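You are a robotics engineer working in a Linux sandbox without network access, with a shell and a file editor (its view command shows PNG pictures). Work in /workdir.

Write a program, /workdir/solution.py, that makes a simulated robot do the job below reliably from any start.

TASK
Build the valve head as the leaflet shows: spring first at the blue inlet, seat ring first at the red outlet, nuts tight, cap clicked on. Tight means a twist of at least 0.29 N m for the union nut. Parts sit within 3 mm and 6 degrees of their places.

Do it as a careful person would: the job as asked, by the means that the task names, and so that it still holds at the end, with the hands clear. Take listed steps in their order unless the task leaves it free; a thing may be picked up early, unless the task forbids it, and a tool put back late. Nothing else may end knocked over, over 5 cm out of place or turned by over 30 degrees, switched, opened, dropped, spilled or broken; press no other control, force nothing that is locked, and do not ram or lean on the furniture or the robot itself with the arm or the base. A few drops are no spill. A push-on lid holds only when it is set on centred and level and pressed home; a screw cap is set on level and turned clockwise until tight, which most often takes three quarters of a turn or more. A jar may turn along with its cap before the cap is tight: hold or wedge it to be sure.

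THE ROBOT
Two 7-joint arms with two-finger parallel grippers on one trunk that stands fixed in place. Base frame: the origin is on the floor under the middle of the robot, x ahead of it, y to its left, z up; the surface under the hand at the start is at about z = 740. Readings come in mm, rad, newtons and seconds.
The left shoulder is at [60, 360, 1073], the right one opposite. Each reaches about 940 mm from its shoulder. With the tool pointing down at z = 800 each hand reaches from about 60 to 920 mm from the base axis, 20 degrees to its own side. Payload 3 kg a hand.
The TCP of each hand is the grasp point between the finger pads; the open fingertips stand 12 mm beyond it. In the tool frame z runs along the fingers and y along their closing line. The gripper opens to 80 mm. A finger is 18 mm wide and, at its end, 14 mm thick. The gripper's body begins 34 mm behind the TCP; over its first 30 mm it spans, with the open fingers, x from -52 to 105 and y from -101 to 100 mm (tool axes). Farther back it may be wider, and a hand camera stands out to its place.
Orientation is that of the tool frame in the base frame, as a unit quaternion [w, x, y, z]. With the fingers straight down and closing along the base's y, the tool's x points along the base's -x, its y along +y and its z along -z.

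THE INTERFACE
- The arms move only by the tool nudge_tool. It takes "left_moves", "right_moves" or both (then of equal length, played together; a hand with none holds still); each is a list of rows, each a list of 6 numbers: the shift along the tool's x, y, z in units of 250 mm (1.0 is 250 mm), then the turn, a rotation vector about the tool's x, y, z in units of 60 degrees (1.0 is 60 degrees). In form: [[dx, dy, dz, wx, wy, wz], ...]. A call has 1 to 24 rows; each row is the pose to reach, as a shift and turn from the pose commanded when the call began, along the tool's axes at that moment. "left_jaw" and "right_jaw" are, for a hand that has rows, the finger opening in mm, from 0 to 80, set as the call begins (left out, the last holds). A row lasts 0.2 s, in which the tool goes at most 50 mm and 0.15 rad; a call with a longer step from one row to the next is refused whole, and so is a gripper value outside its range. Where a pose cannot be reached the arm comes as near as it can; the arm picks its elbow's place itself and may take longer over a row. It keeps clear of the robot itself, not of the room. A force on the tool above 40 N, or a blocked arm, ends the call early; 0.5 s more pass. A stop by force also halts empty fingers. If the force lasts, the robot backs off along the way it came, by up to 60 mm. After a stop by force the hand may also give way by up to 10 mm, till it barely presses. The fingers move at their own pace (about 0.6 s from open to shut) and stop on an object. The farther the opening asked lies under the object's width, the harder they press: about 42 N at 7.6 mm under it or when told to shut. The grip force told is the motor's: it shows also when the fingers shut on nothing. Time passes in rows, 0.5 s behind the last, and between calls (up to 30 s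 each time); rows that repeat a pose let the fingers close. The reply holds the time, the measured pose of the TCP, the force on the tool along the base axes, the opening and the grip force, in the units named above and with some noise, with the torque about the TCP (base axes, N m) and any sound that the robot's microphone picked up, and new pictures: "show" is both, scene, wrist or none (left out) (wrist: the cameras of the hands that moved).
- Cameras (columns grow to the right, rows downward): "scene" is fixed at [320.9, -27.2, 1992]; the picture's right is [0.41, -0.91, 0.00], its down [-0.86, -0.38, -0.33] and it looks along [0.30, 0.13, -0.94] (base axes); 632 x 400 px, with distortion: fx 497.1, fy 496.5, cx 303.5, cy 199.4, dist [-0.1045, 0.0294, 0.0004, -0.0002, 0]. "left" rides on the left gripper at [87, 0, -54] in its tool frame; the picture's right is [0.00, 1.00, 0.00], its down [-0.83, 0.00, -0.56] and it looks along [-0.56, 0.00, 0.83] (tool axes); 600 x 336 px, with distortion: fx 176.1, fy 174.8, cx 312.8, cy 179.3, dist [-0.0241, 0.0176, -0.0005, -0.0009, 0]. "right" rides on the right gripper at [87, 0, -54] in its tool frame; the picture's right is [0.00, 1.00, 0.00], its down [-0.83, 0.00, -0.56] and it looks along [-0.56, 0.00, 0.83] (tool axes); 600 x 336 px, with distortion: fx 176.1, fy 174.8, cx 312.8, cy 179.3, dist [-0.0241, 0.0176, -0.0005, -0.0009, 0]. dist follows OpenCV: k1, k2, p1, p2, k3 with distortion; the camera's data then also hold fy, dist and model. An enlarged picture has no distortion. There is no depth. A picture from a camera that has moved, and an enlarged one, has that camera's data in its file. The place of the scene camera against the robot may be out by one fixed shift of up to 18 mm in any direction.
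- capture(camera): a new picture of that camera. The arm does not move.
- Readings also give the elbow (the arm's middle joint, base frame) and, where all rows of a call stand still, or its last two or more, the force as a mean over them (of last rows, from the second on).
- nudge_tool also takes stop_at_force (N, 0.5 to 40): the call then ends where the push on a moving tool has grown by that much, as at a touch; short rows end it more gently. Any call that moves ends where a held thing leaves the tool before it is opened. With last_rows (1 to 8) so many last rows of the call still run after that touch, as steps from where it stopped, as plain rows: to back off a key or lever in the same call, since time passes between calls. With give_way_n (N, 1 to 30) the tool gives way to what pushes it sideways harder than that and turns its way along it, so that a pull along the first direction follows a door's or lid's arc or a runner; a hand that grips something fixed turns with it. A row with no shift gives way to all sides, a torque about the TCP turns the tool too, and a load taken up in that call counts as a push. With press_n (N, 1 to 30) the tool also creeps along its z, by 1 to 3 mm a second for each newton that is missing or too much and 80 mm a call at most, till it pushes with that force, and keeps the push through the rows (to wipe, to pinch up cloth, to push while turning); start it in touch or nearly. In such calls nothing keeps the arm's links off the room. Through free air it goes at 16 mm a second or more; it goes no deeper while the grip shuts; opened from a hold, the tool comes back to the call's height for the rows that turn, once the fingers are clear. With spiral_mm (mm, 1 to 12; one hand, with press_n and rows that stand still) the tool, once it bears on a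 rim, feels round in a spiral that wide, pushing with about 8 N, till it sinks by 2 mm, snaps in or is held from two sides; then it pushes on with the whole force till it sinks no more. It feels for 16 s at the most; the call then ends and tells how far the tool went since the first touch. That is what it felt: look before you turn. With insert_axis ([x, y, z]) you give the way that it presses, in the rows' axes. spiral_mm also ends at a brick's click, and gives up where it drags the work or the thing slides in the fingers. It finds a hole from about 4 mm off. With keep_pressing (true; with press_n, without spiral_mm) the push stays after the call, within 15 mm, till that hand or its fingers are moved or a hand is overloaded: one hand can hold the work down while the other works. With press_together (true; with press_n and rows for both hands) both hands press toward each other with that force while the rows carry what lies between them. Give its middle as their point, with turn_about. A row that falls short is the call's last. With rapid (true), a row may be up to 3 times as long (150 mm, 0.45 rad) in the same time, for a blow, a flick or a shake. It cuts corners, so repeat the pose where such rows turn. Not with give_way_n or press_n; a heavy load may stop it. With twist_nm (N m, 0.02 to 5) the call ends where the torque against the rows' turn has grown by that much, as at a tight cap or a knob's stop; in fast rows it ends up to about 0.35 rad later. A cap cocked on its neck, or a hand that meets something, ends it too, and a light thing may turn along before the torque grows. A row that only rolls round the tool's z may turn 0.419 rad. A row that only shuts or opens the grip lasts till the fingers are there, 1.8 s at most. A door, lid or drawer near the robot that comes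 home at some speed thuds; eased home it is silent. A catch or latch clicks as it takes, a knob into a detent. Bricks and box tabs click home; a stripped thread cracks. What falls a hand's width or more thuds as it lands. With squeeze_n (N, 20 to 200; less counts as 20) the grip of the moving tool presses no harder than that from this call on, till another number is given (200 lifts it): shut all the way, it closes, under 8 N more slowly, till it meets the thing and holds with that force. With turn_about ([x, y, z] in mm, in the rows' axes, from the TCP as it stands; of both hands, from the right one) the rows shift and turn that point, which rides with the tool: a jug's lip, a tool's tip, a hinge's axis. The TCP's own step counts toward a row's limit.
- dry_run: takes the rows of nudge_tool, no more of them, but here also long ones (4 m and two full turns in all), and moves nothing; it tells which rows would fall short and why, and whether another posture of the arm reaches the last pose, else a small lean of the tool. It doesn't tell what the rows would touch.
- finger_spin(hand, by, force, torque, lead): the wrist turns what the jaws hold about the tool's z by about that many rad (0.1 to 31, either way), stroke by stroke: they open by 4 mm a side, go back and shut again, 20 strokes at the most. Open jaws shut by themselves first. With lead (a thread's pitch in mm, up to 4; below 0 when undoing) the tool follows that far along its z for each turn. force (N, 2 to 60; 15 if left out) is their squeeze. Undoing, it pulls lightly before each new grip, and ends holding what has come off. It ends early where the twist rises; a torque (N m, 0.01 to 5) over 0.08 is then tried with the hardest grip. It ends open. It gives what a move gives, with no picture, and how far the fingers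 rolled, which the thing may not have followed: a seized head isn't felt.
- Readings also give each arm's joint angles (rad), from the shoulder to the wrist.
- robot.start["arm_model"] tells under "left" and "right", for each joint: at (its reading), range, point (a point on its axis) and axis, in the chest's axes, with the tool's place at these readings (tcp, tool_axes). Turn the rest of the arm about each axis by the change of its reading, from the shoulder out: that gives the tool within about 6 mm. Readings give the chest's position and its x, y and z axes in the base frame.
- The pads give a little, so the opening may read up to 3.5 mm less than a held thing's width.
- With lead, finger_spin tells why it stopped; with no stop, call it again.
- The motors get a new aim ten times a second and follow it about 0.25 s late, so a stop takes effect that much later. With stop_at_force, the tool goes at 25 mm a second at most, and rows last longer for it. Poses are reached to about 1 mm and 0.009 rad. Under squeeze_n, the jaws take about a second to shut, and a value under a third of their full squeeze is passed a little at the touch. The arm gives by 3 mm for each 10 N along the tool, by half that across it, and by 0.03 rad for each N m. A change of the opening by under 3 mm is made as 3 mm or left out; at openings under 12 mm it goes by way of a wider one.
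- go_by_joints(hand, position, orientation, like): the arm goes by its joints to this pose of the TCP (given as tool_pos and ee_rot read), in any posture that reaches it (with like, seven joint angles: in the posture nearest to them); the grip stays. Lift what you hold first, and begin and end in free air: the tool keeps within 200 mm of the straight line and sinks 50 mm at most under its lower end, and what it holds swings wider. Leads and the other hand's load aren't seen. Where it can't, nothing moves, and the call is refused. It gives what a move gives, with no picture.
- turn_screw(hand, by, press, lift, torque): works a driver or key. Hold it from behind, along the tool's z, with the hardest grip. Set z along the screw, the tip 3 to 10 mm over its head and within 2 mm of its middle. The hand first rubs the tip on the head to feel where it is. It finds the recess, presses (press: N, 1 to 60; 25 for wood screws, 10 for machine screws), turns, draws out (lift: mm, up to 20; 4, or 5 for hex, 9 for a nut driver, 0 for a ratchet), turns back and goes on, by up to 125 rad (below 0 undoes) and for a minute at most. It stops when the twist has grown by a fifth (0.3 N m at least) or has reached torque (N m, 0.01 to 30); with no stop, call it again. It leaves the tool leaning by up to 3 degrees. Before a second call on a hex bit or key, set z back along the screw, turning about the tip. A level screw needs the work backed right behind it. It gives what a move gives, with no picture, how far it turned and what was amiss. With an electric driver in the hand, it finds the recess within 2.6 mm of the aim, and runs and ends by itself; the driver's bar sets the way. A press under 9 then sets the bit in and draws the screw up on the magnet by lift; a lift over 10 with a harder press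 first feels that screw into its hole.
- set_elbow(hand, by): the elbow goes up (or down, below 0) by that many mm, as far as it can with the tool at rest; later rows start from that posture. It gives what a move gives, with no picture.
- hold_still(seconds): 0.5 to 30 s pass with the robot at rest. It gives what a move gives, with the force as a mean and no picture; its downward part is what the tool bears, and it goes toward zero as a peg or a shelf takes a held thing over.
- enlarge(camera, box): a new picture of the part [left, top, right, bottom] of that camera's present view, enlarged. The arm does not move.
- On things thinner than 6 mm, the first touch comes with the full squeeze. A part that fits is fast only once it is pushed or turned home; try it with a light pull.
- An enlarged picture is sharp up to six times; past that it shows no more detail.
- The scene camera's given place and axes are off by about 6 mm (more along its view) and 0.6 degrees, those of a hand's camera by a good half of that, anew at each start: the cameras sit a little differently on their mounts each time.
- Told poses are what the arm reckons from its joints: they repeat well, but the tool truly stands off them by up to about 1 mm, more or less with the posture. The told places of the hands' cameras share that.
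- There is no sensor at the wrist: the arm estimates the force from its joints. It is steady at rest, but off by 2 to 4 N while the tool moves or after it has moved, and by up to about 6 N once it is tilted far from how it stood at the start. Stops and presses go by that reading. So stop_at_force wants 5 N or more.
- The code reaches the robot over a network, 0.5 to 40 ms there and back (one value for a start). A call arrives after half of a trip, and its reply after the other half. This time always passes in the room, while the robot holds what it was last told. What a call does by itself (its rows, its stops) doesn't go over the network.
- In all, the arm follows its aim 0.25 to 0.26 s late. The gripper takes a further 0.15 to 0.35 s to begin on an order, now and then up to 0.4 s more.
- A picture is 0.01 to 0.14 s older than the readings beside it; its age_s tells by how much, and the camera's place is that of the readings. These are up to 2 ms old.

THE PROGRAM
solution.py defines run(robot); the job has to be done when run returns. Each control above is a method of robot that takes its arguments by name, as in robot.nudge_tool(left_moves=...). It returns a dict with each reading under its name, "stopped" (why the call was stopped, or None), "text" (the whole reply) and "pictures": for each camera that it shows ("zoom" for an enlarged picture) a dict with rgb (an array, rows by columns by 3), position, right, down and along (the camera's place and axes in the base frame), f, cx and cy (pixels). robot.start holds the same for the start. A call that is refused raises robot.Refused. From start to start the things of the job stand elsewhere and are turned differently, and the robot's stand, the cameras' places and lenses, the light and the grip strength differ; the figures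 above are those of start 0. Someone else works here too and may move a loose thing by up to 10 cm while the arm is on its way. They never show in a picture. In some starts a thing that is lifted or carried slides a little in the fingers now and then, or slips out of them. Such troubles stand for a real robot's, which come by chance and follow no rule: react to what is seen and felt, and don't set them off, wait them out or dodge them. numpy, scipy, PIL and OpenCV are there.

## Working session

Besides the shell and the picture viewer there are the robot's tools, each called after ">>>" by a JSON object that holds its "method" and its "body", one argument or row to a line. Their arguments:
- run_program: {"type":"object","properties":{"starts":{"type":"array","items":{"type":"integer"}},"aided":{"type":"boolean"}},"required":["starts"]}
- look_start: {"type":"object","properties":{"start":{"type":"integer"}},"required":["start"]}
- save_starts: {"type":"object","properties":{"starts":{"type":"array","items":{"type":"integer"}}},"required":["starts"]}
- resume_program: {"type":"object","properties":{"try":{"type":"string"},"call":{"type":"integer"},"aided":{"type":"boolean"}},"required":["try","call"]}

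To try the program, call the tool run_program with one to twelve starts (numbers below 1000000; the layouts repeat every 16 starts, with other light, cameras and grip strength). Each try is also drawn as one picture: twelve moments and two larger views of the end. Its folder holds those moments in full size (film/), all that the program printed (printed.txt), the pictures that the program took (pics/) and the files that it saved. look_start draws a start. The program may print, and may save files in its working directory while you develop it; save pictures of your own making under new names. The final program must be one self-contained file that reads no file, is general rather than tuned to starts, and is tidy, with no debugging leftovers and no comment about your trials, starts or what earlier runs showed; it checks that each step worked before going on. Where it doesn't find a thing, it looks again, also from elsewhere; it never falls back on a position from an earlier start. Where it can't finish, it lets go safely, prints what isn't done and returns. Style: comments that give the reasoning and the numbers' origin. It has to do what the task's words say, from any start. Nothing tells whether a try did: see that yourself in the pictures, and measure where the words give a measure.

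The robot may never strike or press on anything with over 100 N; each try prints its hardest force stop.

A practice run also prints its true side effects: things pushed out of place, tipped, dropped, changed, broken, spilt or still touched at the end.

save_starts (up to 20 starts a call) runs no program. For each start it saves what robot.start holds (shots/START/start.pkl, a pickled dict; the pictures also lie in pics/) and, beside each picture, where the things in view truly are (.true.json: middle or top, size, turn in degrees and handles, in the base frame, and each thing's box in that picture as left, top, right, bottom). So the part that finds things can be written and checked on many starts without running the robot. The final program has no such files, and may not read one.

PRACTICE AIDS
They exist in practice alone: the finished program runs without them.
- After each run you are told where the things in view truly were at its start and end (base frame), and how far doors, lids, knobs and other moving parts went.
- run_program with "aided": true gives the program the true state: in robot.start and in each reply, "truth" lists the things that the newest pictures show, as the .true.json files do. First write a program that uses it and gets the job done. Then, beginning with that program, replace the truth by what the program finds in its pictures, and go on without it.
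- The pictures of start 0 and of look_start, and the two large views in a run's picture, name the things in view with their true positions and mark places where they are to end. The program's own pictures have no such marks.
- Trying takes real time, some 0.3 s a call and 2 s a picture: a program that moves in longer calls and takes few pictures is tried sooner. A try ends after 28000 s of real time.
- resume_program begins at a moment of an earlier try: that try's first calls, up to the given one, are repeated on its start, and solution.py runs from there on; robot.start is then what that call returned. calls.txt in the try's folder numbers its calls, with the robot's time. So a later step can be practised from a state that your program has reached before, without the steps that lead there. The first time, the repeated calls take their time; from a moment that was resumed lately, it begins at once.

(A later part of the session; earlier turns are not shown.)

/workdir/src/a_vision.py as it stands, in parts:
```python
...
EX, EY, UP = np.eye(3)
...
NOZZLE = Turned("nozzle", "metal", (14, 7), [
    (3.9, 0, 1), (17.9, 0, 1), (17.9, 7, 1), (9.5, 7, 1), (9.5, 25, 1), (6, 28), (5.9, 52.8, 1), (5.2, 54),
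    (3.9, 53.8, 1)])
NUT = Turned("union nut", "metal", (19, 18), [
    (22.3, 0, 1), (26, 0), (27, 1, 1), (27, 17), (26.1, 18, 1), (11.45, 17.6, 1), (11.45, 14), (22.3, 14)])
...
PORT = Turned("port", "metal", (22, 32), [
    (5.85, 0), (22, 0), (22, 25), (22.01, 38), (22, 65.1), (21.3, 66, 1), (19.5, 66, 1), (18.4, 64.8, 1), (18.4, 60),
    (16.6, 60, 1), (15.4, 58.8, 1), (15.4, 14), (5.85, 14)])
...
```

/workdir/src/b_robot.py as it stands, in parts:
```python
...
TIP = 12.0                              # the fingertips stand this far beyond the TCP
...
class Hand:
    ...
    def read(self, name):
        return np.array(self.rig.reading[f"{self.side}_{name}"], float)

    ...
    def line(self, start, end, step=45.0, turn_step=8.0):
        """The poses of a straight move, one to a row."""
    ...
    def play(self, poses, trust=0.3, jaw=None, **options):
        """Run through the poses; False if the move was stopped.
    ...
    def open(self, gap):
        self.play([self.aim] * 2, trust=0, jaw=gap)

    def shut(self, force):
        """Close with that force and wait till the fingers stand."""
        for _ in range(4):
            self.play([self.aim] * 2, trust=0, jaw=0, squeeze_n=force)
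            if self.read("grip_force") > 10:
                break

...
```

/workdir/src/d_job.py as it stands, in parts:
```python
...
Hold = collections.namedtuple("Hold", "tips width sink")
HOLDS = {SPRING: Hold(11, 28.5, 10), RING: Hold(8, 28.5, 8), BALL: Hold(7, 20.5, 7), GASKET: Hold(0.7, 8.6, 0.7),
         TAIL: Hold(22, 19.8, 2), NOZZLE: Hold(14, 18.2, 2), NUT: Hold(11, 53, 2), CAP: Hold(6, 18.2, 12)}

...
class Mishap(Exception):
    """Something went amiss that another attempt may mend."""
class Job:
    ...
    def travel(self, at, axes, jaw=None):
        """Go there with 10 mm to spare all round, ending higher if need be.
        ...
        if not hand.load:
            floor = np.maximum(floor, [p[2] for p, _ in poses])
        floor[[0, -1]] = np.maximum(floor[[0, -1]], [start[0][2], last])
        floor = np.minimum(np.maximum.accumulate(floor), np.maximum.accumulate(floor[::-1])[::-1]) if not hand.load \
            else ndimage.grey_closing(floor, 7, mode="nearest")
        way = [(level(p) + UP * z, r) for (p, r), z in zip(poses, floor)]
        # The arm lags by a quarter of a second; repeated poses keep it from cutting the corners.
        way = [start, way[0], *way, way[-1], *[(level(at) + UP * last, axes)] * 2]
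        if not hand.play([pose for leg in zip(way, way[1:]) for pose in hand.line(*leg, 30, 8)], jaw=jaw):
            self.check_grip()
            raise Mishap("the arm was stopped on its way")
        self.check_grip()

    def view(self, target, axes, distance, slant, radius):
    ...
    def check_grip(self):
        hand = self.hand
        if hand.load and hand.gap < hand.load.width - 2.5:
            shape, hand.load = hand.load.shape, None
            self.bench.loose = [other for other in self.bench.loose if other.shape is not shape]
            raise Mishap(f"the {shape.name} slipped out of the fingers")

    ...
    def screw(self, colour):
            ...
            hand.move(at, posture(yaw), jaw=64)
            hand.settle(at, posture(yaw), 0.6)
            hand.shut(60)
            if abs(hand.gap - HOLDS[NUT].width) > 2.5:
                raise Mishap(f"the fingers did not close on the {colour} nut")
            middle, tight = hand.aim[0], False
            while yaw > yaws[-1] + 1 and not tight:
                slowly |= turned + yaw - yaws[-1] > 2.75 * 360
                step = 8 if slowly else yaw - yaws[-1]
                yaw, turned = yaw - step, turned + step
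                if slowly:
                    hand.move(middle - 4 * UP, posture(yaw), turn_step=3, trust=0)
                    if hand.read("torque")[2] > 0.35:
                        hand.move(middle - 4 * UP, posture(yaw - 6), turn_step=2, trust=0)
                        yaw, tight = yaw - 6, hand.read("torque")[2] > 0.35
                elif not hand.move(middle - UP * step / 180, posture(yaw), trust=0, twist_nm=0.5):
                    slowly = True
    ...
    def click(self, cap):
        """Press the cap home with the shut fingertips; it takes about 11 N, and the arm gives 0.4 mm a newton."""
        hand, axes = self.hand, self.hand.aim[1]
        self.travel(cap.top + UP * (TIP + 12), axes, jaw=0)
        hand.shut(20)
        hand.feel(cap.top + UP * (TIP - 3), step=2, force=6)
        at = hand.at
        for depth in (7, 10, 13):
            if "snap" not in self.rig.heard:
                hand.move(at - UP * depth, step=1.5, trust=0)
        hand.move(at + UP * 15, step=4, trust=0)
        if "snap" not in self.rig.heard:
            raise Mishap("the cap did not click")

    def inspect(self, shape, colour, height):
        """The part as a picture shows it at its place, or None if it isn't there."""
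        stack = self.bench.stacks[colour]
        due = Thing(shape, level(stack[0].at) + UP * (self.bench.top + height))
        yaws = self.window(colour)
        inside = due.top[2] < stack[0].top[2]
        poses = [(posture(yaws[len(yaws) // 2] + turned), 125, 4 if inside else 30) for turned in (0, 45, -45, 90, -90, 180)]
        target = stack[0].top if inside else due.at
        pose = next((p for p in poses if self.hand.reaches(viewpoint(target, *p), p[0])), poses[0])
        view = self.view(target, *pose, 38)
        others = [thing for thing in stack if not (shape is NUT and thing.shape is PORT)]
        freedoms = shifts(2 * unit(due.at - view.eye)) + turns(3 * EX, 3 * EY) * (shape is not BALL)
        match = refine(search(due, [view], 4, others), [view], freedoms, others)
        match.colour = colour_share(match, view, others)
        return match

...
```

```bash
        for _ in range(12):
            try:
                if not self.hand.load:
                    self.pick(shape)
                if not self.hand.load.ready:
                    self.set_down()
                    continue
                self.insert(colour)
                break
            except Mishap as mishap:
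                print(f"{mishap}; trying again")
        else:
            raise Mishap(f"the {shape.name} could not be brought to the {colour} port")
        due.at = level(stack[0].at) + UP * due.at[2]
        if shape is NUT:
            self.screw(colour)
        if shape is CAP:
            self.click(due)
        match = self.inspect(shape, colour, height)
        stack.append(due)

    def run(self):
        try:
            self.begin()
            while self.steps:
                self.fit(*self.steps[0])
                self.steps.pop(0)
        except Mishap as mishap:
            print(f"Giving up: {mishap}.")
        self.park(self.hand)
        print("Not done:" if self.steps else "The valve head is built.",
              ", ".join(f"{shape.name} at the {colour} port" for shape, colour, _ in self.steps))


def run(robot):
    Job(robot).run()
E
python - <<'E'
s=open('/workdir/src/a_vision.py').read()
s=s.replace("import itertools\n","import collections\nimport itertools\n",1)
s=s.replace('''    def own(self, points):''','''    @property
    def top(self):
        return self.at + self.axis * self.shape.height / 2

    @property
    def foot(self):
        return self.at - self.axis * self.shape.height / 2

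    def own(self, points):''')
open('/workdir/src/a_vision.py','w').write(s)
s=open('/workdir/src/b_robot.py').read()
s=s.replace("self.mount, self.mat, self.calibrated = np.zeros(6), MAT_TINT, False","""self.mount, self.calibrated = np.zeros(6), False
        self.mat = None                     # the mat's tint in this camera
        self.load = None                    # what it holds, in the tool frame""")
s=s.replace('''    # The last joint stands''','''    @property
    def held(self):
        """The load in the base frame."""
        return Thing(self.load.shape, self.at + self.axes @ self.load.at, self.axes @ self.load.axes)

    def outline(self, jaw=None):
        """Points on the hand and its load, in the tool frame, with the fingers as they are and will be."""
        points = [HULL, fingers(self.gap), fingers(self.gap if jaw is None else jaw)]
        if self.load:
            shape = self.load.shape
            points += [self.load.placed(circle(r, -shape.height / 2, 16)[0]) for r in (shape.radius, shape.radius / 2)]
        return np.vstack(points)

    # The last joint stands''')
open('/workdir/src/b_robot.py','w').write(s)
E
cat > src/z_debug.py <<'E'


# ================= DEV ONLY =================
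import pickle, time, traceback, builtins
_log=open('log.txt','w'); _T0=time.time(); _tiles=[]; _rec=[]; _job=None; _ctx=['']
def dbg(*a):
    _log.write(' '.join(str(x) for x in a)+'\n'); _log.flush()
def print(*a):
    dbg('PRINT',*a); builtins.print(*a)
def _r(x,n=1): return np.round(np.asarray(x,float),n).tolist()
_NM={'spring':'valve spring','ball':'valve ball','seat ring':'seat ring','gasket':'red gasket','hose tail':'barbed hose tail','nozzle':'filling nozzle','union nut':'union nut','cap':'nozzle cap','port':'valve head body'}
_truth=[]
_call=Rig.call
def _mycall(self,name,**k):
    t=time.time(); r=_call(self,name,**k)
    if r.get('truth') and name=='enlarge': _truth[:]=r['truth']
    if name=='nudge_tool':
        s='left' if 'left_moves' in k else 'right'
        ex=[l[:150] for l in r['text'].split('\n') if not l.startswith(('left','right','chest','clock','stops so far','truth'))]
        o={a:b for a,b in k.items() if 'moves' not in a}
        dbg(f"    mv {s[0]} t={r['clock']:.1f} n={len(k[s+'_moves'])} {o or ''} p={r[s+'_tool_pos']} gap {r[s+'_finger_gap']}/{r[s+'_grip_force']} F {r[s+'_ft_force']} Tz {r[s+'_torque'][2]} {ex or ''}")
    _mycall.n+=1
    return r
_mycall.n=0
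Rig.call=_mycall
def _draw(v,t,others,size=300):
    half=t.shape.radius+10+t.shape.height/6
    c=v.pixel(t.at); k=size/(2*half*v.scale(t.at))
    M=np.array([[k,0,size/2-k*c[0]],[0,k,size/2-k*c[1]]]); im=cv2.warpAffine(v.rgb,M,(size,size),flags=cv2.INTER_CUBIC)
    for _,pts,_ in Matcher(t,[v],others).seen:
        for u in v.pixel(pts+t.at): cv2.circle(im,tuple(np.round((M@np.r_[u,1])*16).astype(int)),14,(255,0,255),-1,cv2.LINE_AA,4)
    return im
_refine=refine
def refine(thing,views,freedoms=(),others=(),plane=(EX,EY)):
    m=_refine(thing,views,freedoms,others,plane)
    tr=[t for t in _truth if t['name']==_NM[m.shape.name]]
    tr=min(tr,key=lambda t:norm(m.at-t['centre'])) if tr else None
    cs=colour_share(m,views[-1],others)
    dbg(f"  fit#{len(_tiles)} [{_ctx[-1]}] {m.shape.name} at {_r(m.at)} tilt {m.tilt:.1f} score {m.score:.2f} col {cs:.2f}", f"| err {_r(m.at-tr['centre'])} tilt {tr['tilt']}" if tr and m.shape is not PORT else '')
    im=_draw(views[-1],m,others); cv2.putText(im,f"{len(_tiles)} {_ctx[-1]} {m.score:.2f}",(3,14),0,0.5,(255,255,0),1); _tiles.append(im)
    v=views[-1]
    _rec.append(dict(ctx=_ctx[-1],shape=m.shape.name,start=(thing.at,thing.axes),end=(m.at,m.axes,m.score),others=[(o.shape.name,o.at.copy(),o.axes) for o in others],truth=tr,
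        view=dict(rgb=cv2.imencode('.png',v.rgb)[1],f=v.f,middle=v.middle,eye=v.eye,axes=v.axes,told=v.told,mat=v.mat,fingers=(v.fingers.shape.gap,v.fingers.at,v.fingers.axes))))
    return m
def _wrap(name,post=None):
    f=getattr(Job,name)
    def g(self,*a,**k):
        _ctx.append(name)
        if name not in('check_load','align','calibrate'): dbg(f"> {name} {[getattr(x,'name',x) for x in a if isinstance(x,str) or hasattr(x,'name')]} call {_mycall.n} real {time.time()-_T0:.0f}")
        try: r=f(self,*a,**k)
        finally: _ctx.pop()
        if post: post(self,r,*a)
        return r
    setattr(Job,name,g)
def _stock(self,*a): dbg('  loose',[(t.shape.name,_r(t.at,0),round(t.score,2)) for t in self.bench.loose]); dbg('  ports',{c:_r(s[0].at) for c,s in self.bench.stacks.items()},'top',self.bench.top)
for _n,_p in dict(begin=_stock,survey=None,calibrate=lambda s,r,m,*a:dbg('  mount',_r(s.hand.mount,2),'mark',_r(m.top,2)),touch=lambda s,r,*a:dbg('  top',s.bench.top),locate=None,
    plan=lambda s,g,t:dbg('  grip',g.hand.side,_r(g.at),'yaw',round(heading(-g.axes[:,0])),'pitch',g.pitch,'wall',g.wall),examine=None,pick=None,
    close_on=lambda s,r,*a:dbg('  load',_r(s.hand.load.at,2),'gap',s.hand.gap),check_load=lambda s,r:dbg('  load',_r(s.hand.load.at,2),r),set_down=None,align=None,insert=None,screw=None,click=None,inspect=None,fit=None).items(): _wrap(_n,_p)
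def _save():
    n=len(_tiles); cols=6
    for k in range(0,n,36):
        T=_tiles[k:k+36]; T=T+[np.zeros_like(T[0])]*(-len(T)%cols)
        cv2.imwrite(f'sheet{k//36}.jpg',np.vstack([np.hstack(T[i:i+cols]) for i in range(0,len(T),cols)])[...,::-1])
    pickle.dump(_rec,open('rec.pkl','wb'))
    if _job:
        b=_job.bench; h=b.heights(0)-b.top
        cv2.imwrite('map.png',np.clip(h*2,0,255).astype(np.uint8)[::-1,::-1])
def run(robot):
    global _job
    _job=Job(robot)
    try: _job.run()
    except Exception: print(traceback.format_exc()[-1500:])
    finally: _save(); dbg('calls',_mycall.n,'real',time.time()-_T0,'cpu',time.process_time())
E
cat > mk.sh <<'E'
#!/bin/bash
# dev build: with the debug wrapper; "final": without
cd /workdir; if [ "$1" = final ]; then cat src/[a-y]_*.py > solution.py; else cat src/[a-z]_*.py > solution.py; fi; python -m py_compile solution.py && wc -l solution.py
E
chmod +x mk.sh; ./mk.sh; python -m pyflakes solution.py 2>&1 | head
```

```text
1327 solution.py
python3.13: No module named pyflakes
```

```bash
cd /workdir; python - <<'E'
s=open('src/d_job.py').read()
s=s.replace('''hand.line(*leg, 30, 8)], jaw=jaw):
            self.check_grip()
            raise Mishap("the arm was stopped on its way")
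        self.check_grip()
''','''hand.line(*leg, 30, 8)]):
            self.check_grip()
            raise Mishap("the arm was stopped on its way")
        self.check_grip()
        if jaw is not None:
            hand.open(jaw)
''')
s=s.replace("TAIL: Hold(22, 19.8, 2), NOZZLE: Hold(14, 18.2, 2), NUT: Hold(11, 53, 2)","TAIL: Hold(22, 19.8, 3), NOZZLE: Hold(14, 18.2, 3), NUT: Hold(11, 53, 2.5)")
s=s.replace("step = 8 if slowly","step = 10 if slowly")
s=s.replace("self.travel(cap.top + UP * (TIP + 12), axes, jaw=0)","self.travel(cap.top + UP * (TIP + 12), axes)")
s=s.replace("        others = [thing for thing in stack if not (shape is NUT and thing.shape is PORT)]\n","        others = stack\n")
open('src/d_job.py','w').write(s)
s=open('src/b_robot.py').read()
s=s.replace('''        self.play([self.aim] * 2, trust=0, jaw=gap)
''','''        for _ in range(4):
            if abs(self.gap - gap) > 1.2:
                self.play([self.aim] * 2, trust=0, jaw=gap)
''')
open('src/b_robot.py','w').write(s)
E
./mk.sh
```

```text
1331 solution.py
```

>>> {"method": "run_program", "body": {
  "starts": [2,3],
  "aided": true
}}

```text
start 2: the program ran to its end; ended at 770 s after 436 calls; force stops 0; side effects: head gasket0 is still touched; picture: runs/020_start2/film.png
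truly, at the start (base frame, mm): valve head body middle [574.0, 56.0, 773.0], turned -116.0 degrees; valve spring middle [434.0, 72.0, 750.0], turned 17.0 degrees; valve ball middle [601.0, 333.0, 751.0], turned 6.0 degrees; seat ring middle [611.0, 210.0, 746.0], turned -80.0 degrees; red gasket middle [735.0, 116.0, 756.0], turned -76.0 degrees; seat ring middle [670.0, 285.0, 746.0], turned -76.0 degrees; valve ball middle [766.0, 287.0, 751.0], turned -7.0 degrees; valve spring middle [508.0, 204.0, 750.0], turned -90.0 degrees; red gasket middle [736.0, 23.0, 756.0], turned -98.0 degrees; barbed hose tail middle [707.0, 208.0, 762.0], turned -104.0 degrees; filling nozzle middle [803.0, 399.0, 767.0], turned -13.0 degrees; union nut middle [450.0, 289.0, 749.0], turned 91.0 degrees; union nut middle [548.0, 428.0, 749.0], turned -156.0 degrees; nozzle cap middle [725.0, 355.0, 750.0], turned -86.0 degrees; coil nut middle [567.0, -207.0, 746.0], turned -90.0 degrees; coil nut middle [642.0, -207.0, 746.0], turned -90.0 degrees
truly, at the end (base frame, mm): valve head body middle [574.0, 56.0, 773.0], turned -116.0 degrees; valve spring middle [547.0, 18.0, 789.0], turned -81.0 degrees; valve ball middle [587.0, 100.0, 781.0], turned -29.0 degrees; seat ring middle [548.0, 17.0, 760.0], turned -85.0 degrees; red gasket middle [380.0, 351.0, 1050.0], turned -90.0 degrees; seat ring middle [588.0, 100.0, 793.0], turned -82.0 degrees; valve ball middle [548.0, 17.0, 773.0], turned -81.0 degrees; valve spring middle [587.0, 100.0, 764.0], turned 173.0 degrees; red gasket middle [588.0, 102.0, 805.0], turned 27.0 degrees; barbed hose tail middle [718.0, 210.0, 762.0], turned -94.0 degrees; filling nozzle middle [803.0, 399.0, 767.0], turned -13.0 degrees; union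 nut middle [450.0, 289.0, 749.0], turned 91.0 degrees; union nut middle [548.0, 428.0, 749.0], turned -156.0 degrees; nozzle cap middle [725.0, 355.0, 750.0], turned -86.0 degrees; coil nut middle [567.0, -207.0, 746.0], turned -90.0 degrees; blue valve middle [692.0, -367.0, 773.0], turned -90.0 degrees
the spring has slid in the fingers; trying again
the arm was stopped on its way; trying again
the fingers met something above the ball; trying again
the spring has slid in the fingers; trying again
the spring has slid in the fingers; trying again
the gasket has slid in the fingers; trying again
the fingers met something above the gasket; trying again
the fingers met something above the gasket; trying again
the fingers did not close on the hose tail as they should; trying again
the fingers did not close on the hose tail as they should; trying again
the fingers did not close on the hose tail as they should; trying again
the fingers did not close on the hose tail as they should; trying again
the fingers did not close on the hose tail as they should; trying again
the fingers did not close on the hose tail as they should; trying again
the fingers did not close on the hose tail as they should; trying again
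the fingers did not close on the hose tail as they should; trying again
the fingers did not close on the hose tail as they should; trying again
the fingers did not close on the hose tail as they should; trying again
the fingers did not close on the hose tail as they should; trying again
the fingers did not close on the hose tail as they should; trying again
Giving up: the hose tail could not be brought to the blue port.
Not done: hose tail at the blue port, nozzle at the red port, union nut at the red port, union nut at the blue port, cap at the red port

start 3: the program ran to its end; ended at 631 s after 381 calls; force stops 1, the hardest at 40 N; side effects: head gasket0 is still touched; picture: runs/020_start3/film.png
truly, at the start (base frame, mm): valve head body middle [638.0, 78.0, 773.0], turned 84.0 degrees; valve spring middle [728.0, 258.0, 750.0], turned -128.0 degrees; valve ball middle [671.0, 252.0, 751.0], turned -76.0 degrees; seat ring middle [712.0, 189.0, 746.0], turned -3.0 degrees; red gasket middle [788.0, 174.0, 756.0], turned -89.0 degrees; seat ring middle [652.0, 316.0, 746.0], turned 164.0 degrees; valve ball middle [683.0, -28.0, 751.0], turned -92.0 degrees; valve spring middle [575.0, 325.0, 750.0], turned 53.0 degrees; red gasket middle [784.0, 98.0, 756.0], turned -85.0 degrees; barbed hose tail middle [838.0, 271.0, 762.0], turned 82.0 degrees; filling nozzle middle [798.0, 363.0, 767.0], turned 157.0 degrees; union nut middle [502.0, 359.0, 749.0], turned 161.0 degrees; union nut middle [669.0, 459.0, 749.0], turned -18.0 degrees; nozzle cap middle [775.0, 427.0, 750.0], turned -80.0 degrees; coil nut middle [617.0, -157.0, 746.0], turned -90.0 degrees
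truly, at the end (base frame, mm): valve head body middle [637.0, 78.0, 773.0], turned 83.0 degrees; valve spring middle [639.0, 32.0, 764.0], turned 153.0 degrees; valve ball middle [650.0, 123.0, 773.0], turned -81.0 degrees; seat ring middle [650.0, 123.0, 760.0], turned -10.0 degrees; red gasket middle [379.0, 393.0, 1050.0], turned -180.0 degrees; seat ring middle [639.0, 32.0, 793.0], turned 160.0 degrees; valve ball middle [639.0, 32.0, 781.0], turned -175.0 degrees; valve spring middle [650.0, 123.0, 789.0], turned 34.0 degrees; red gasket middle [771.0, 145.0, 753.0], turned -69.0 degrees; barbed hose tail middle [838.0, 271.0, 762.0], turned 82.0 degrees; filling nozzle middle [798.0, 363.0, 767.0], turned 157.0 degrees; union nut middle [502.0, 359.0, 749.0], turned 161.0 degrees; union nut middle [669.0, 459.0, 749.0], turned -18.0 degrees; nozzle cap middle [775.0, 427.0, 750.0], turned -80.0 degrees
the spring has slid in the fingers; trying again
the fingers met something above the gasket; trying again
the fingers met something above the gasket; trying again
the fingers met something above the gasket; trying again
the gasket has slid in the fingers; trying again
the gasket is no longer where it was; trying again
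the gasket has slid in the fingers; trying again
the gasket has slid in the fingers; trying again
there is no free place on the mat; trying again
Giving up: the gasket could not be brought to the red port.
Not done: gasket at the red port, hose tail at the blue port, nozzle at the red port, union nut at the red port, union nut at the blue port, cap at the red port
```

```bash
cd /workdir; grep -v "^    mv" runs/020_start2/log.txt | cut -c1-170 | head -190
```

```text
> begin [] call 0 real 0
> survey [] call 3 real 2
  fit#0 [calibrate] port at [590.0, 101.0, 770.3] tilt 0.0 score 0.81 col 1.00 
  fit#1 [calibrate] port at [589.9, 101.1, 769.9] tilt 0.0 score 0.75 col 1.00 
  fit#2 [calibrate] port at [587.1, 101.8, 770.0] tilt 0.0 score 0.78 col 1.00 
  fit#3 [calibrate] port at [590.3, 100.4, 770.7] tilt 0.0 score 0.83 col 0.00 
  fit#4 [calibrate] port at [588.8, 101.2, 769.9] tilt 0.0 score 0.74 col 0.87 
  fit#5 [calibrate] port at [589.9, 98.2, 770.3] tilt 0.0 score 0.76 col 1.00 
  fit#6 [calibrate] port at [590.0, 100.9, 770.2] tilt 0.0 score 0.77 col 1.00 
  fit#7 [calibrate] port at [587.9, 99.4, 772.6] tilt 0.0 score 0.81 col 1.00 
  fit#8 [calibrate] port at [587.9, 99.5, 772.5] tilt 0.0 score 0.75 col 1.00 
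  fit#9 [calibrate] port at [587.9, 99.5, 772.4] tilt 0.0 score 0.78 col 1.00 
  fit#10 [calibrate] port at [587.6, 99.2, 772.6] tilt 0.0 score 0.83 col 0.00 
  fit#11 [calibrate] port at [587.7, 99.4, 772.6] tilt 0.0 score 0.74 col 0.86 
  fit#12 [calibrate] port at [587.8, 99.6, 772.7] tilt 0.0 score 0.76 col 1.00 
  fit#13 [calibrate] port at [588.0, 99.4, 772.7] tilt 0.0 score 0.77 col 1.00 
  mount [-2.16, 0.7, -2.68, 0.08, -0.01, -0.18] mark [587.82, 99.4, 805.61]
> touch [] call 41 real 25
  top 739.8
  fit#14 [calibrate] port at [587.9, 99.4, 772.6] tilt 0.0 score 0.81 col 1.00 
  fit#15 [calibrate] port at [587.9, 99.5, 772.5] tilt 0.0 score 0.75 col 1.00 
  fit#16 [calibrate] port at [587.8, 99.5, 772.4] tilt 0.0 score 0.78 col 1.00 
  fit#17 [calibrate] port at [587.7, 99.2, 772.6] tilt 0.0 score 0.83 col 0.00 
  fit#18 [calibrate] port at [587.7, 99.4, 772.6] tilt 0.0 score 0.74 col 0.86 
  fit#19 [calibrate] port at [587.8, 99.6, 772.8] tilt 0.0 score 0.76 col 1.00 
  fit#20 [calibrate] port at [588.0, 99.5, 772.7] tilt 0.0 score 0.77 col 1.00 
  fit#21 [calibrate] port at [587.9, 99.4, 772.9] tilt 0.0 score 0.81 col 1.00 
  fit#22 [calibrate] port at [587.9, 99.5, 772.6] tilt 0.0 score 0.75 col 1.00 
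  fit#23 [calibrate] port at [587.9, 99.5, 772.6] tilt 0.0 score 0.78 col 1.00 
  fit#24 [calibrate] port at [587.6, 99.2, 772.8] tilt 0.0 score 0.83 col 0.00 
  fit#25 [calibrate] port at [587.8, 99.4, 772.7] tilt 0.0 score 0.74 col 0.86 
  fit#26 [calibrate] port at [587.8, 99.5, 772.9] tilt 0.0 score 0.76 col 1.00 
  fit#27 [calibrate] port at [588.0, 99.4, 772.9] tilt 0.0 score 0.77 col 1.00 
  mount [-2.16, 0.8, -2.8, 0.08, -0.01, -0.18] mark [587.83, 99.4, 805.8]
  loose [('seat ring', [611.0, 208.0, 746.0], np.float64(0.82)), ('seat ring', [670.0, 283.0, 746.0], np.float64(0.81)), ('ball', [601.0, 332.0, 751.0], np.float64(0.8)),
  ports {'blue': [587.0, 99.0, 772.8], 'red': [548.0, 16.0, 772.8]} top 739.8
> fit ['spring', 'blue'] call 44 real 34
> pick ['spring'] call 44 real 34
> locate ['spring'] call 44 real 34
> plan [] call 44 real 34
  grip left [509.0, 203.0, 762.8] yaw -20 pitch 0 wall 0
> examine [] call 46 real 38
  fit#28 [examine] spring at [508.7, 202.8, 750.3] tilt 0.0 score 0.60 col 1.00 | err [0.7, -1.2, 0.3] tilt 0
> plan [] call 47 real 38
  grip left [508.7, 202.8, 762.8] yaw -20 pitch 0 wall 0
> close_on [] call 50 real 40
  fit#29 [close_on] spring at [509.6, 202.2, 750.3] tilt 0.0 score 0.55 col 0.89 | err [1.6, -0.8, -0.7] tilt 0
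  load [-1.4, -0.42, 12.79] gap 28.2
> insert ['blue'] call 52 real 41
  fit#30 [check_load] spring at [588.1, 98.9, 857.7] tilt 2.8 score 0.55 col 1.00 | err [0.1, -2.1, -0.3] tilt 1
  load [-1.17, 0.86, 13.09] False
PRINT the spring has slid in the fingers; trying again
> set_down [] call 54 real 44
  fit#31 [check_load] spring at [588.0, 99.2, 872.9] tilt 2.9 score 0.56 col 1.00 | err [-0.0, -1.8, -0.1] tilt 1
  load [-1.08, 0.32, 13.2] True
> pick ['spring'] call 60 real 48
> locate ['spring'] call 60 real 48
> plan [] call 60 real 48
  grip left [540.0, 196.0, 762.8] yaw -110 pitch 0 wall 0
> examine [] call 62 real 49
  fit#32 [examine] spring at [539.9, 196.9, 750.3] tilt 0.0 score 0.58 col 1.00 | err [-0.1, -1.1, 0.3] tilt 0
> plan [] call 63 real 50
  grip left [539.9, 196.9, 762.8] yaw -110 pitch 0 wall 0
> close_on [] call 66 real 51
  fit#33 [close_on] spring at [539.6, 196.4, 750.3] tilt 0.0 score 0.56 col 0.91 | err [-0.4, -1.6, -0.7] tilt 0
  load [-0.61, 0.02, 12.4] gap 28.2
> insert ['blue'] call 68 real 52
  fit#34 [check_load] spring at [586.8, 98.9, 857.5] tilt 1.8 score 0.55 col 1.00 | err [-0.2, -2.1, -0.5] tilt 1
  load [-0.38, 0.49, 12.71] True
  fit#35 [align] port at [588.0, 99.7, 772.8] tilt 0.0 score 0.72 col 1.00 
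  fit#36 [check_load] spring at [588.4, 100.2, 819.3] tilt 1.7 score 0.55 col 1.00 | err [0.4, -1.8, -0.7] tilt 1
  load [-0.34, 0.54, 12.75] True
> inspect ['spring', 'blue'] call 77 real 58
  fit#37 [inspect] spring at [587.7, 98.7, 762.3] tilt 4.6 score 0.53 col 1.00 | err [0.7, -1.3, -1.7] tilt 0
> fit ['seat ring', 'red'] call 79 real 59
> pick ['seat ring'] call 79 real 59
> locate ['seat ring'] call 79 real 59
> plan [] call 79 real 59
  grip left [611.0, 208.0, 759.8] yaw -110 pitch 0 wall 0
> examine [] call 81 real 61
  fit#38 [examine] seat ring at [611.3, 209.1, 745.8] tilt 0.0 score 0.89 col 0.63 | err [0.3, -0.9, -0.2] tilt 0
> plan [] call 82 real 61
  grip left [611.3, 209.1, 759.8] yaw -110 pitch 0 wall 0
> close_on [] call 85 real 63
  fit#39 [close_on] seat ring at [611.9, 208.5, 745.8] tilt 0.0 score 0.79 col 0.57 | err [-0.1, -0.5, -0.2] tilt 0
  load [-0.2, 0.37, 14.1] gap 28.8
> insert ['red'] call 87 real 64
  fit#40 [check_load] seat ring at [548.0, 16.0, 853.3] tilt 0.4 score 0.66 col 0.05 | err [0.0, -1.0, -0.7] tilt 0
  load [0.02, 0.42, 14.38] True
  fit#41 [align] port at [547.9, 16.9, 772.8] tilt 0.0 score 0.79 col 1.00 
  fit#42 [check_load] seat ring at [547.8, 16.6, 815.1] tilt 0.4 score 0.72 col 0.00 | err [-0.2, -0.4, 0.1] tilt 0
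  load [-0.26, 0.22, 14.03] True
> inspect ['seat ring', 'red'] call 99 real 70
  fit#43 [inspect] seat ring at [547.9, 16.4, 759.5] tilt 5.4 score 0.80 col 0.00 | err [-0.1, -0.6, -0.5] tilt 0
> fit ['ball', 'blue'] call 101 real 71
> pick ['ball'] call 101 real 71
> locate ['ball'] call 101 real 71
> plan [] call 101 real 71
  grip left [601.0, 332.0, 758.8] yaw -110 pitch 0 wall 0
PRINT the arm was stopped on its way; trying again
> pick ['ball'] call 102 real 72
> locate ['ball'] call 102 real 72
> plan [] call 102 real 72
  grip left [601.0, 332.0, 758.8] yaw -110 pitch 0 wall 0
> examine [] call 104 real 73
  fit#44 [examine] ball at [601.8, 332.7, 750.8] tilt 0.0 score 0.96 col 0.58 | err [0.8, -0.3, -0.2] tilt 0
> plan [] call 105 real 74
  grip left [601.8, 332.7, 758.8] yaw -110 pitch 0 wall 0
PRINT the fingers met something above the ball; trying again
> pick ['ball'] call 107 real 75
> locate ['ball'] call 107 real 75
> plan [] call 107 real 75
  grip left [601.8, 332.7, 758.8] yaw -80 pitch 0 wall 0
> examine [] call 108 real 76
  fit#45 [examine] ball at [601.5, 332.6, 750.8] tilt 0.0 score 0.94 col 0.58 | err [0.5, -0.4, -0.2] tilt 0
> plan [] call 109 real 76
  grip left [601.5, 332.6, 758.8] yaw -80 pitch 0 wall 0
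> close_on [] call 112 real 78
  fit#46 [close_on] ball at [601.5, 332.5, 750.8] tilt 0.0 score 0.94 col 0.58 | err [0.5, -0.5, -0.2] tilt 1
  load [-0.36, -0.2, 7.9] gap 20.8
> insert ['blue'] call 114 real 79
  fit#47 [check_load] ball at [589.1, 99.7, 858.4] tilt 0.2 score 0.91 col 0.92 | err [0.1, -1.3, -0.6] tilt 1
  load [-0.33, 0.15, 7.94] True
  fit#48 [align] port at [588.0, 99.6, 772.8] tilt 0.0 score 0.73 col 1.00 
  fit#49 [check_load] ball at [587.7, 99.5, 819.7] tilt 0.2 score 0.91 col 1.00 | err [-0.3, -1.5, -0.3] tilt 1
  load [-0.44, 0.07, 7.8] True
> inspect ['ball', 'blue'] call 125 real 85
  fit#50 [inspect] ball at [588.2, 101.0, 789.9] tilt 0.0 score 0.81 col 1.00 | err [1.2, 1.0, 8.9] tilt 6
> fit ['ball', 'red'] call 127 real 86
> pick ['ball'] call 127 real 86
> locate ['ball'] call 127 real 86
> plan [] call 127 real 86
  grip left [765.0, 285.0, 758.8] yaw -30 pitch 0 wall 0
> examine [] call 129 real 88
  fit#51 [examine] ball at [766.0, 287.0, 750.8] tilt 0.0 score 0.92 col 0.82 | err [0.0, 0.0, -0.2] tilt 0
> plan [] call 130 real 89
  grip left [766.0, 287.0, 758.8] yaw -30 pitch 0 wall 0
> close_on [] call 133 real 90
  fit#52 [close_on] ball at [765.7, 286.8, 750.8] tilt 0.0 score 0.94 col 0.67 | err [-0.3, -0.2, -0.2] tilt 1
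  load [0.04, -0.4, 8.0] gap 20.5
> insert ['red'] call 135 real 91
  fit#53 [check_load] ball at [548.3, 16.9, 858.6] tilt 0.2 score 0.94 col 0.89 | err [0.3, -0.1, -0.4] tilt 2
  load [0.2, 0.32, 8.23] True
  fit#54 [align] port at [547.9, 16.8, 772.8] tilt 0.0 score 0.80 col 0.00 
  fit#55 [check_load] ball at [547.7, 16.4, 820.6] tilt 0.2 score 0.93 col 1.00 | err [0.7, -0.6, 0.6] tilt 2
  load [-0.14, 0.22, 7.77] True
> inspect ['ball', 'red'] call 145 real 97
  fit#56 [inspect] ball at [548.4, 16.9, 778.6] tilt 0.0 score 0.94 col 1.00 | err [0.4, -0.1, 5.6] tilt 37
> fit ['seat ring', 'blue'] call 147 real 98
> pick ['seat ring'] call 147 real 98
> locate ['seat ring'] call 147 real 98
> plan [] call 147 real 98
  grip left [670.0, 283.0, 759.8] yaw -110 pitch 0 wall 0
> examine [] call 149 real 100
  fit#57 [examine] seat ring at [670.4, 284.2, 745.8] tilt 0.0 score 0.88 col 0.63 | err [0.4, -0.8, -0.2] tilt 0
> plan [] call 150 real 100
  grip left [670.4, 284.2, 759.8] yaw -110 pitch 0 wall 0
> close_on [] call 153 real 102
  fit#58 [close_on] seat ring at [670.6, 284.1, 745.8] tilt 0.0 score 0.83 col 0.57 | err [0.6, 0.1, -0.2] tilt 0
  load [-0.54, 0.16, 14.7] gap 28.8
> insert ['blue'] call 155 real 103
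  fit#59 [check_load] seat ring at [588.5, 99.1, 853.7] tilt 0.3 score 0.66 col 0.29 | err [0.5, -0.9, -0.3] tilt 0
  load [-0.52, 0.28, 14.73] True
  fit#60 [align] port at [588.0, 99.7, 772.8] tilt 0.0 score 0.71 col 0.00 
  fit#61 [check_load] seat ring at [588.1, 99.4, 814.9] tilt 0.8 score 0.62 col 0.37 | err [0.1, -0.6, -0.1] tilt 0
  load [-0.74, 0.49, 14.45] True
> inspect ['seat ring', 'blue'] call 164 real 108
  fit#62 [inspect] seat ring at [588.1, 98.9, 787.6] tilt 4.1 score 0.82 col 0.42 | err [0.1, -1.1, -5.4] tilt 3
> fit ['spring', 'red'] call 166 real 109
> pick ['spring'] call 166 real 109
> locate ['spring'] call 166 real 109
> plan [] call 166 real 109
  grip left [434.0, 70.0, 762.8] yaw -80 pitch 0 wall 0
> examine [] call 168 real 111
  fit#63 [examine] spring at [434.4, 70.9, 750.3] tilt 0.0 score 0.63 col 1.00 | err [0.4, -1.1, 0.3] tilt 0
> plan [] call 169 real 111
  grip left [434.4, 70.9, 762.8] yaw -80 pitch 0 wall 0
> close_on [] call 172 real 113
  fit#64 [close_on] spring at [434.7, 69.9, 750.3] tilt 0.0 score 0.58 col 0.99 | err [0.7, -2.1, -0.7] tilt 0
  load [-0.67, 0.15, 12.0] gap 28.8
> insert ['red'] call 174 real 114
  fit#65 [check_load] spring at [548.3, 17.0, 857.2] tilt 5.5 score 0.53 col 0.86 | err [-0.7, -2.0, -0.8] tilt 0
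  load [-0.7, 0.53, 11.95] False
PRINT the spring has slid in the fingers; trying again
> set_down [] call 176 real 116
  fit#66 [check_load] spring at [547.9, 17.0, 872.6] tilt 6.0 score 0.52 col 0.84 | err [-0.1, -2.0, -0.4] tilt 0
  load [-0.65, 0.11, 12.03] False
> pick ['spring'] call 182 real 121
> locate ['spring'] call 182 real 121
> plan [] call 182 real 121
```

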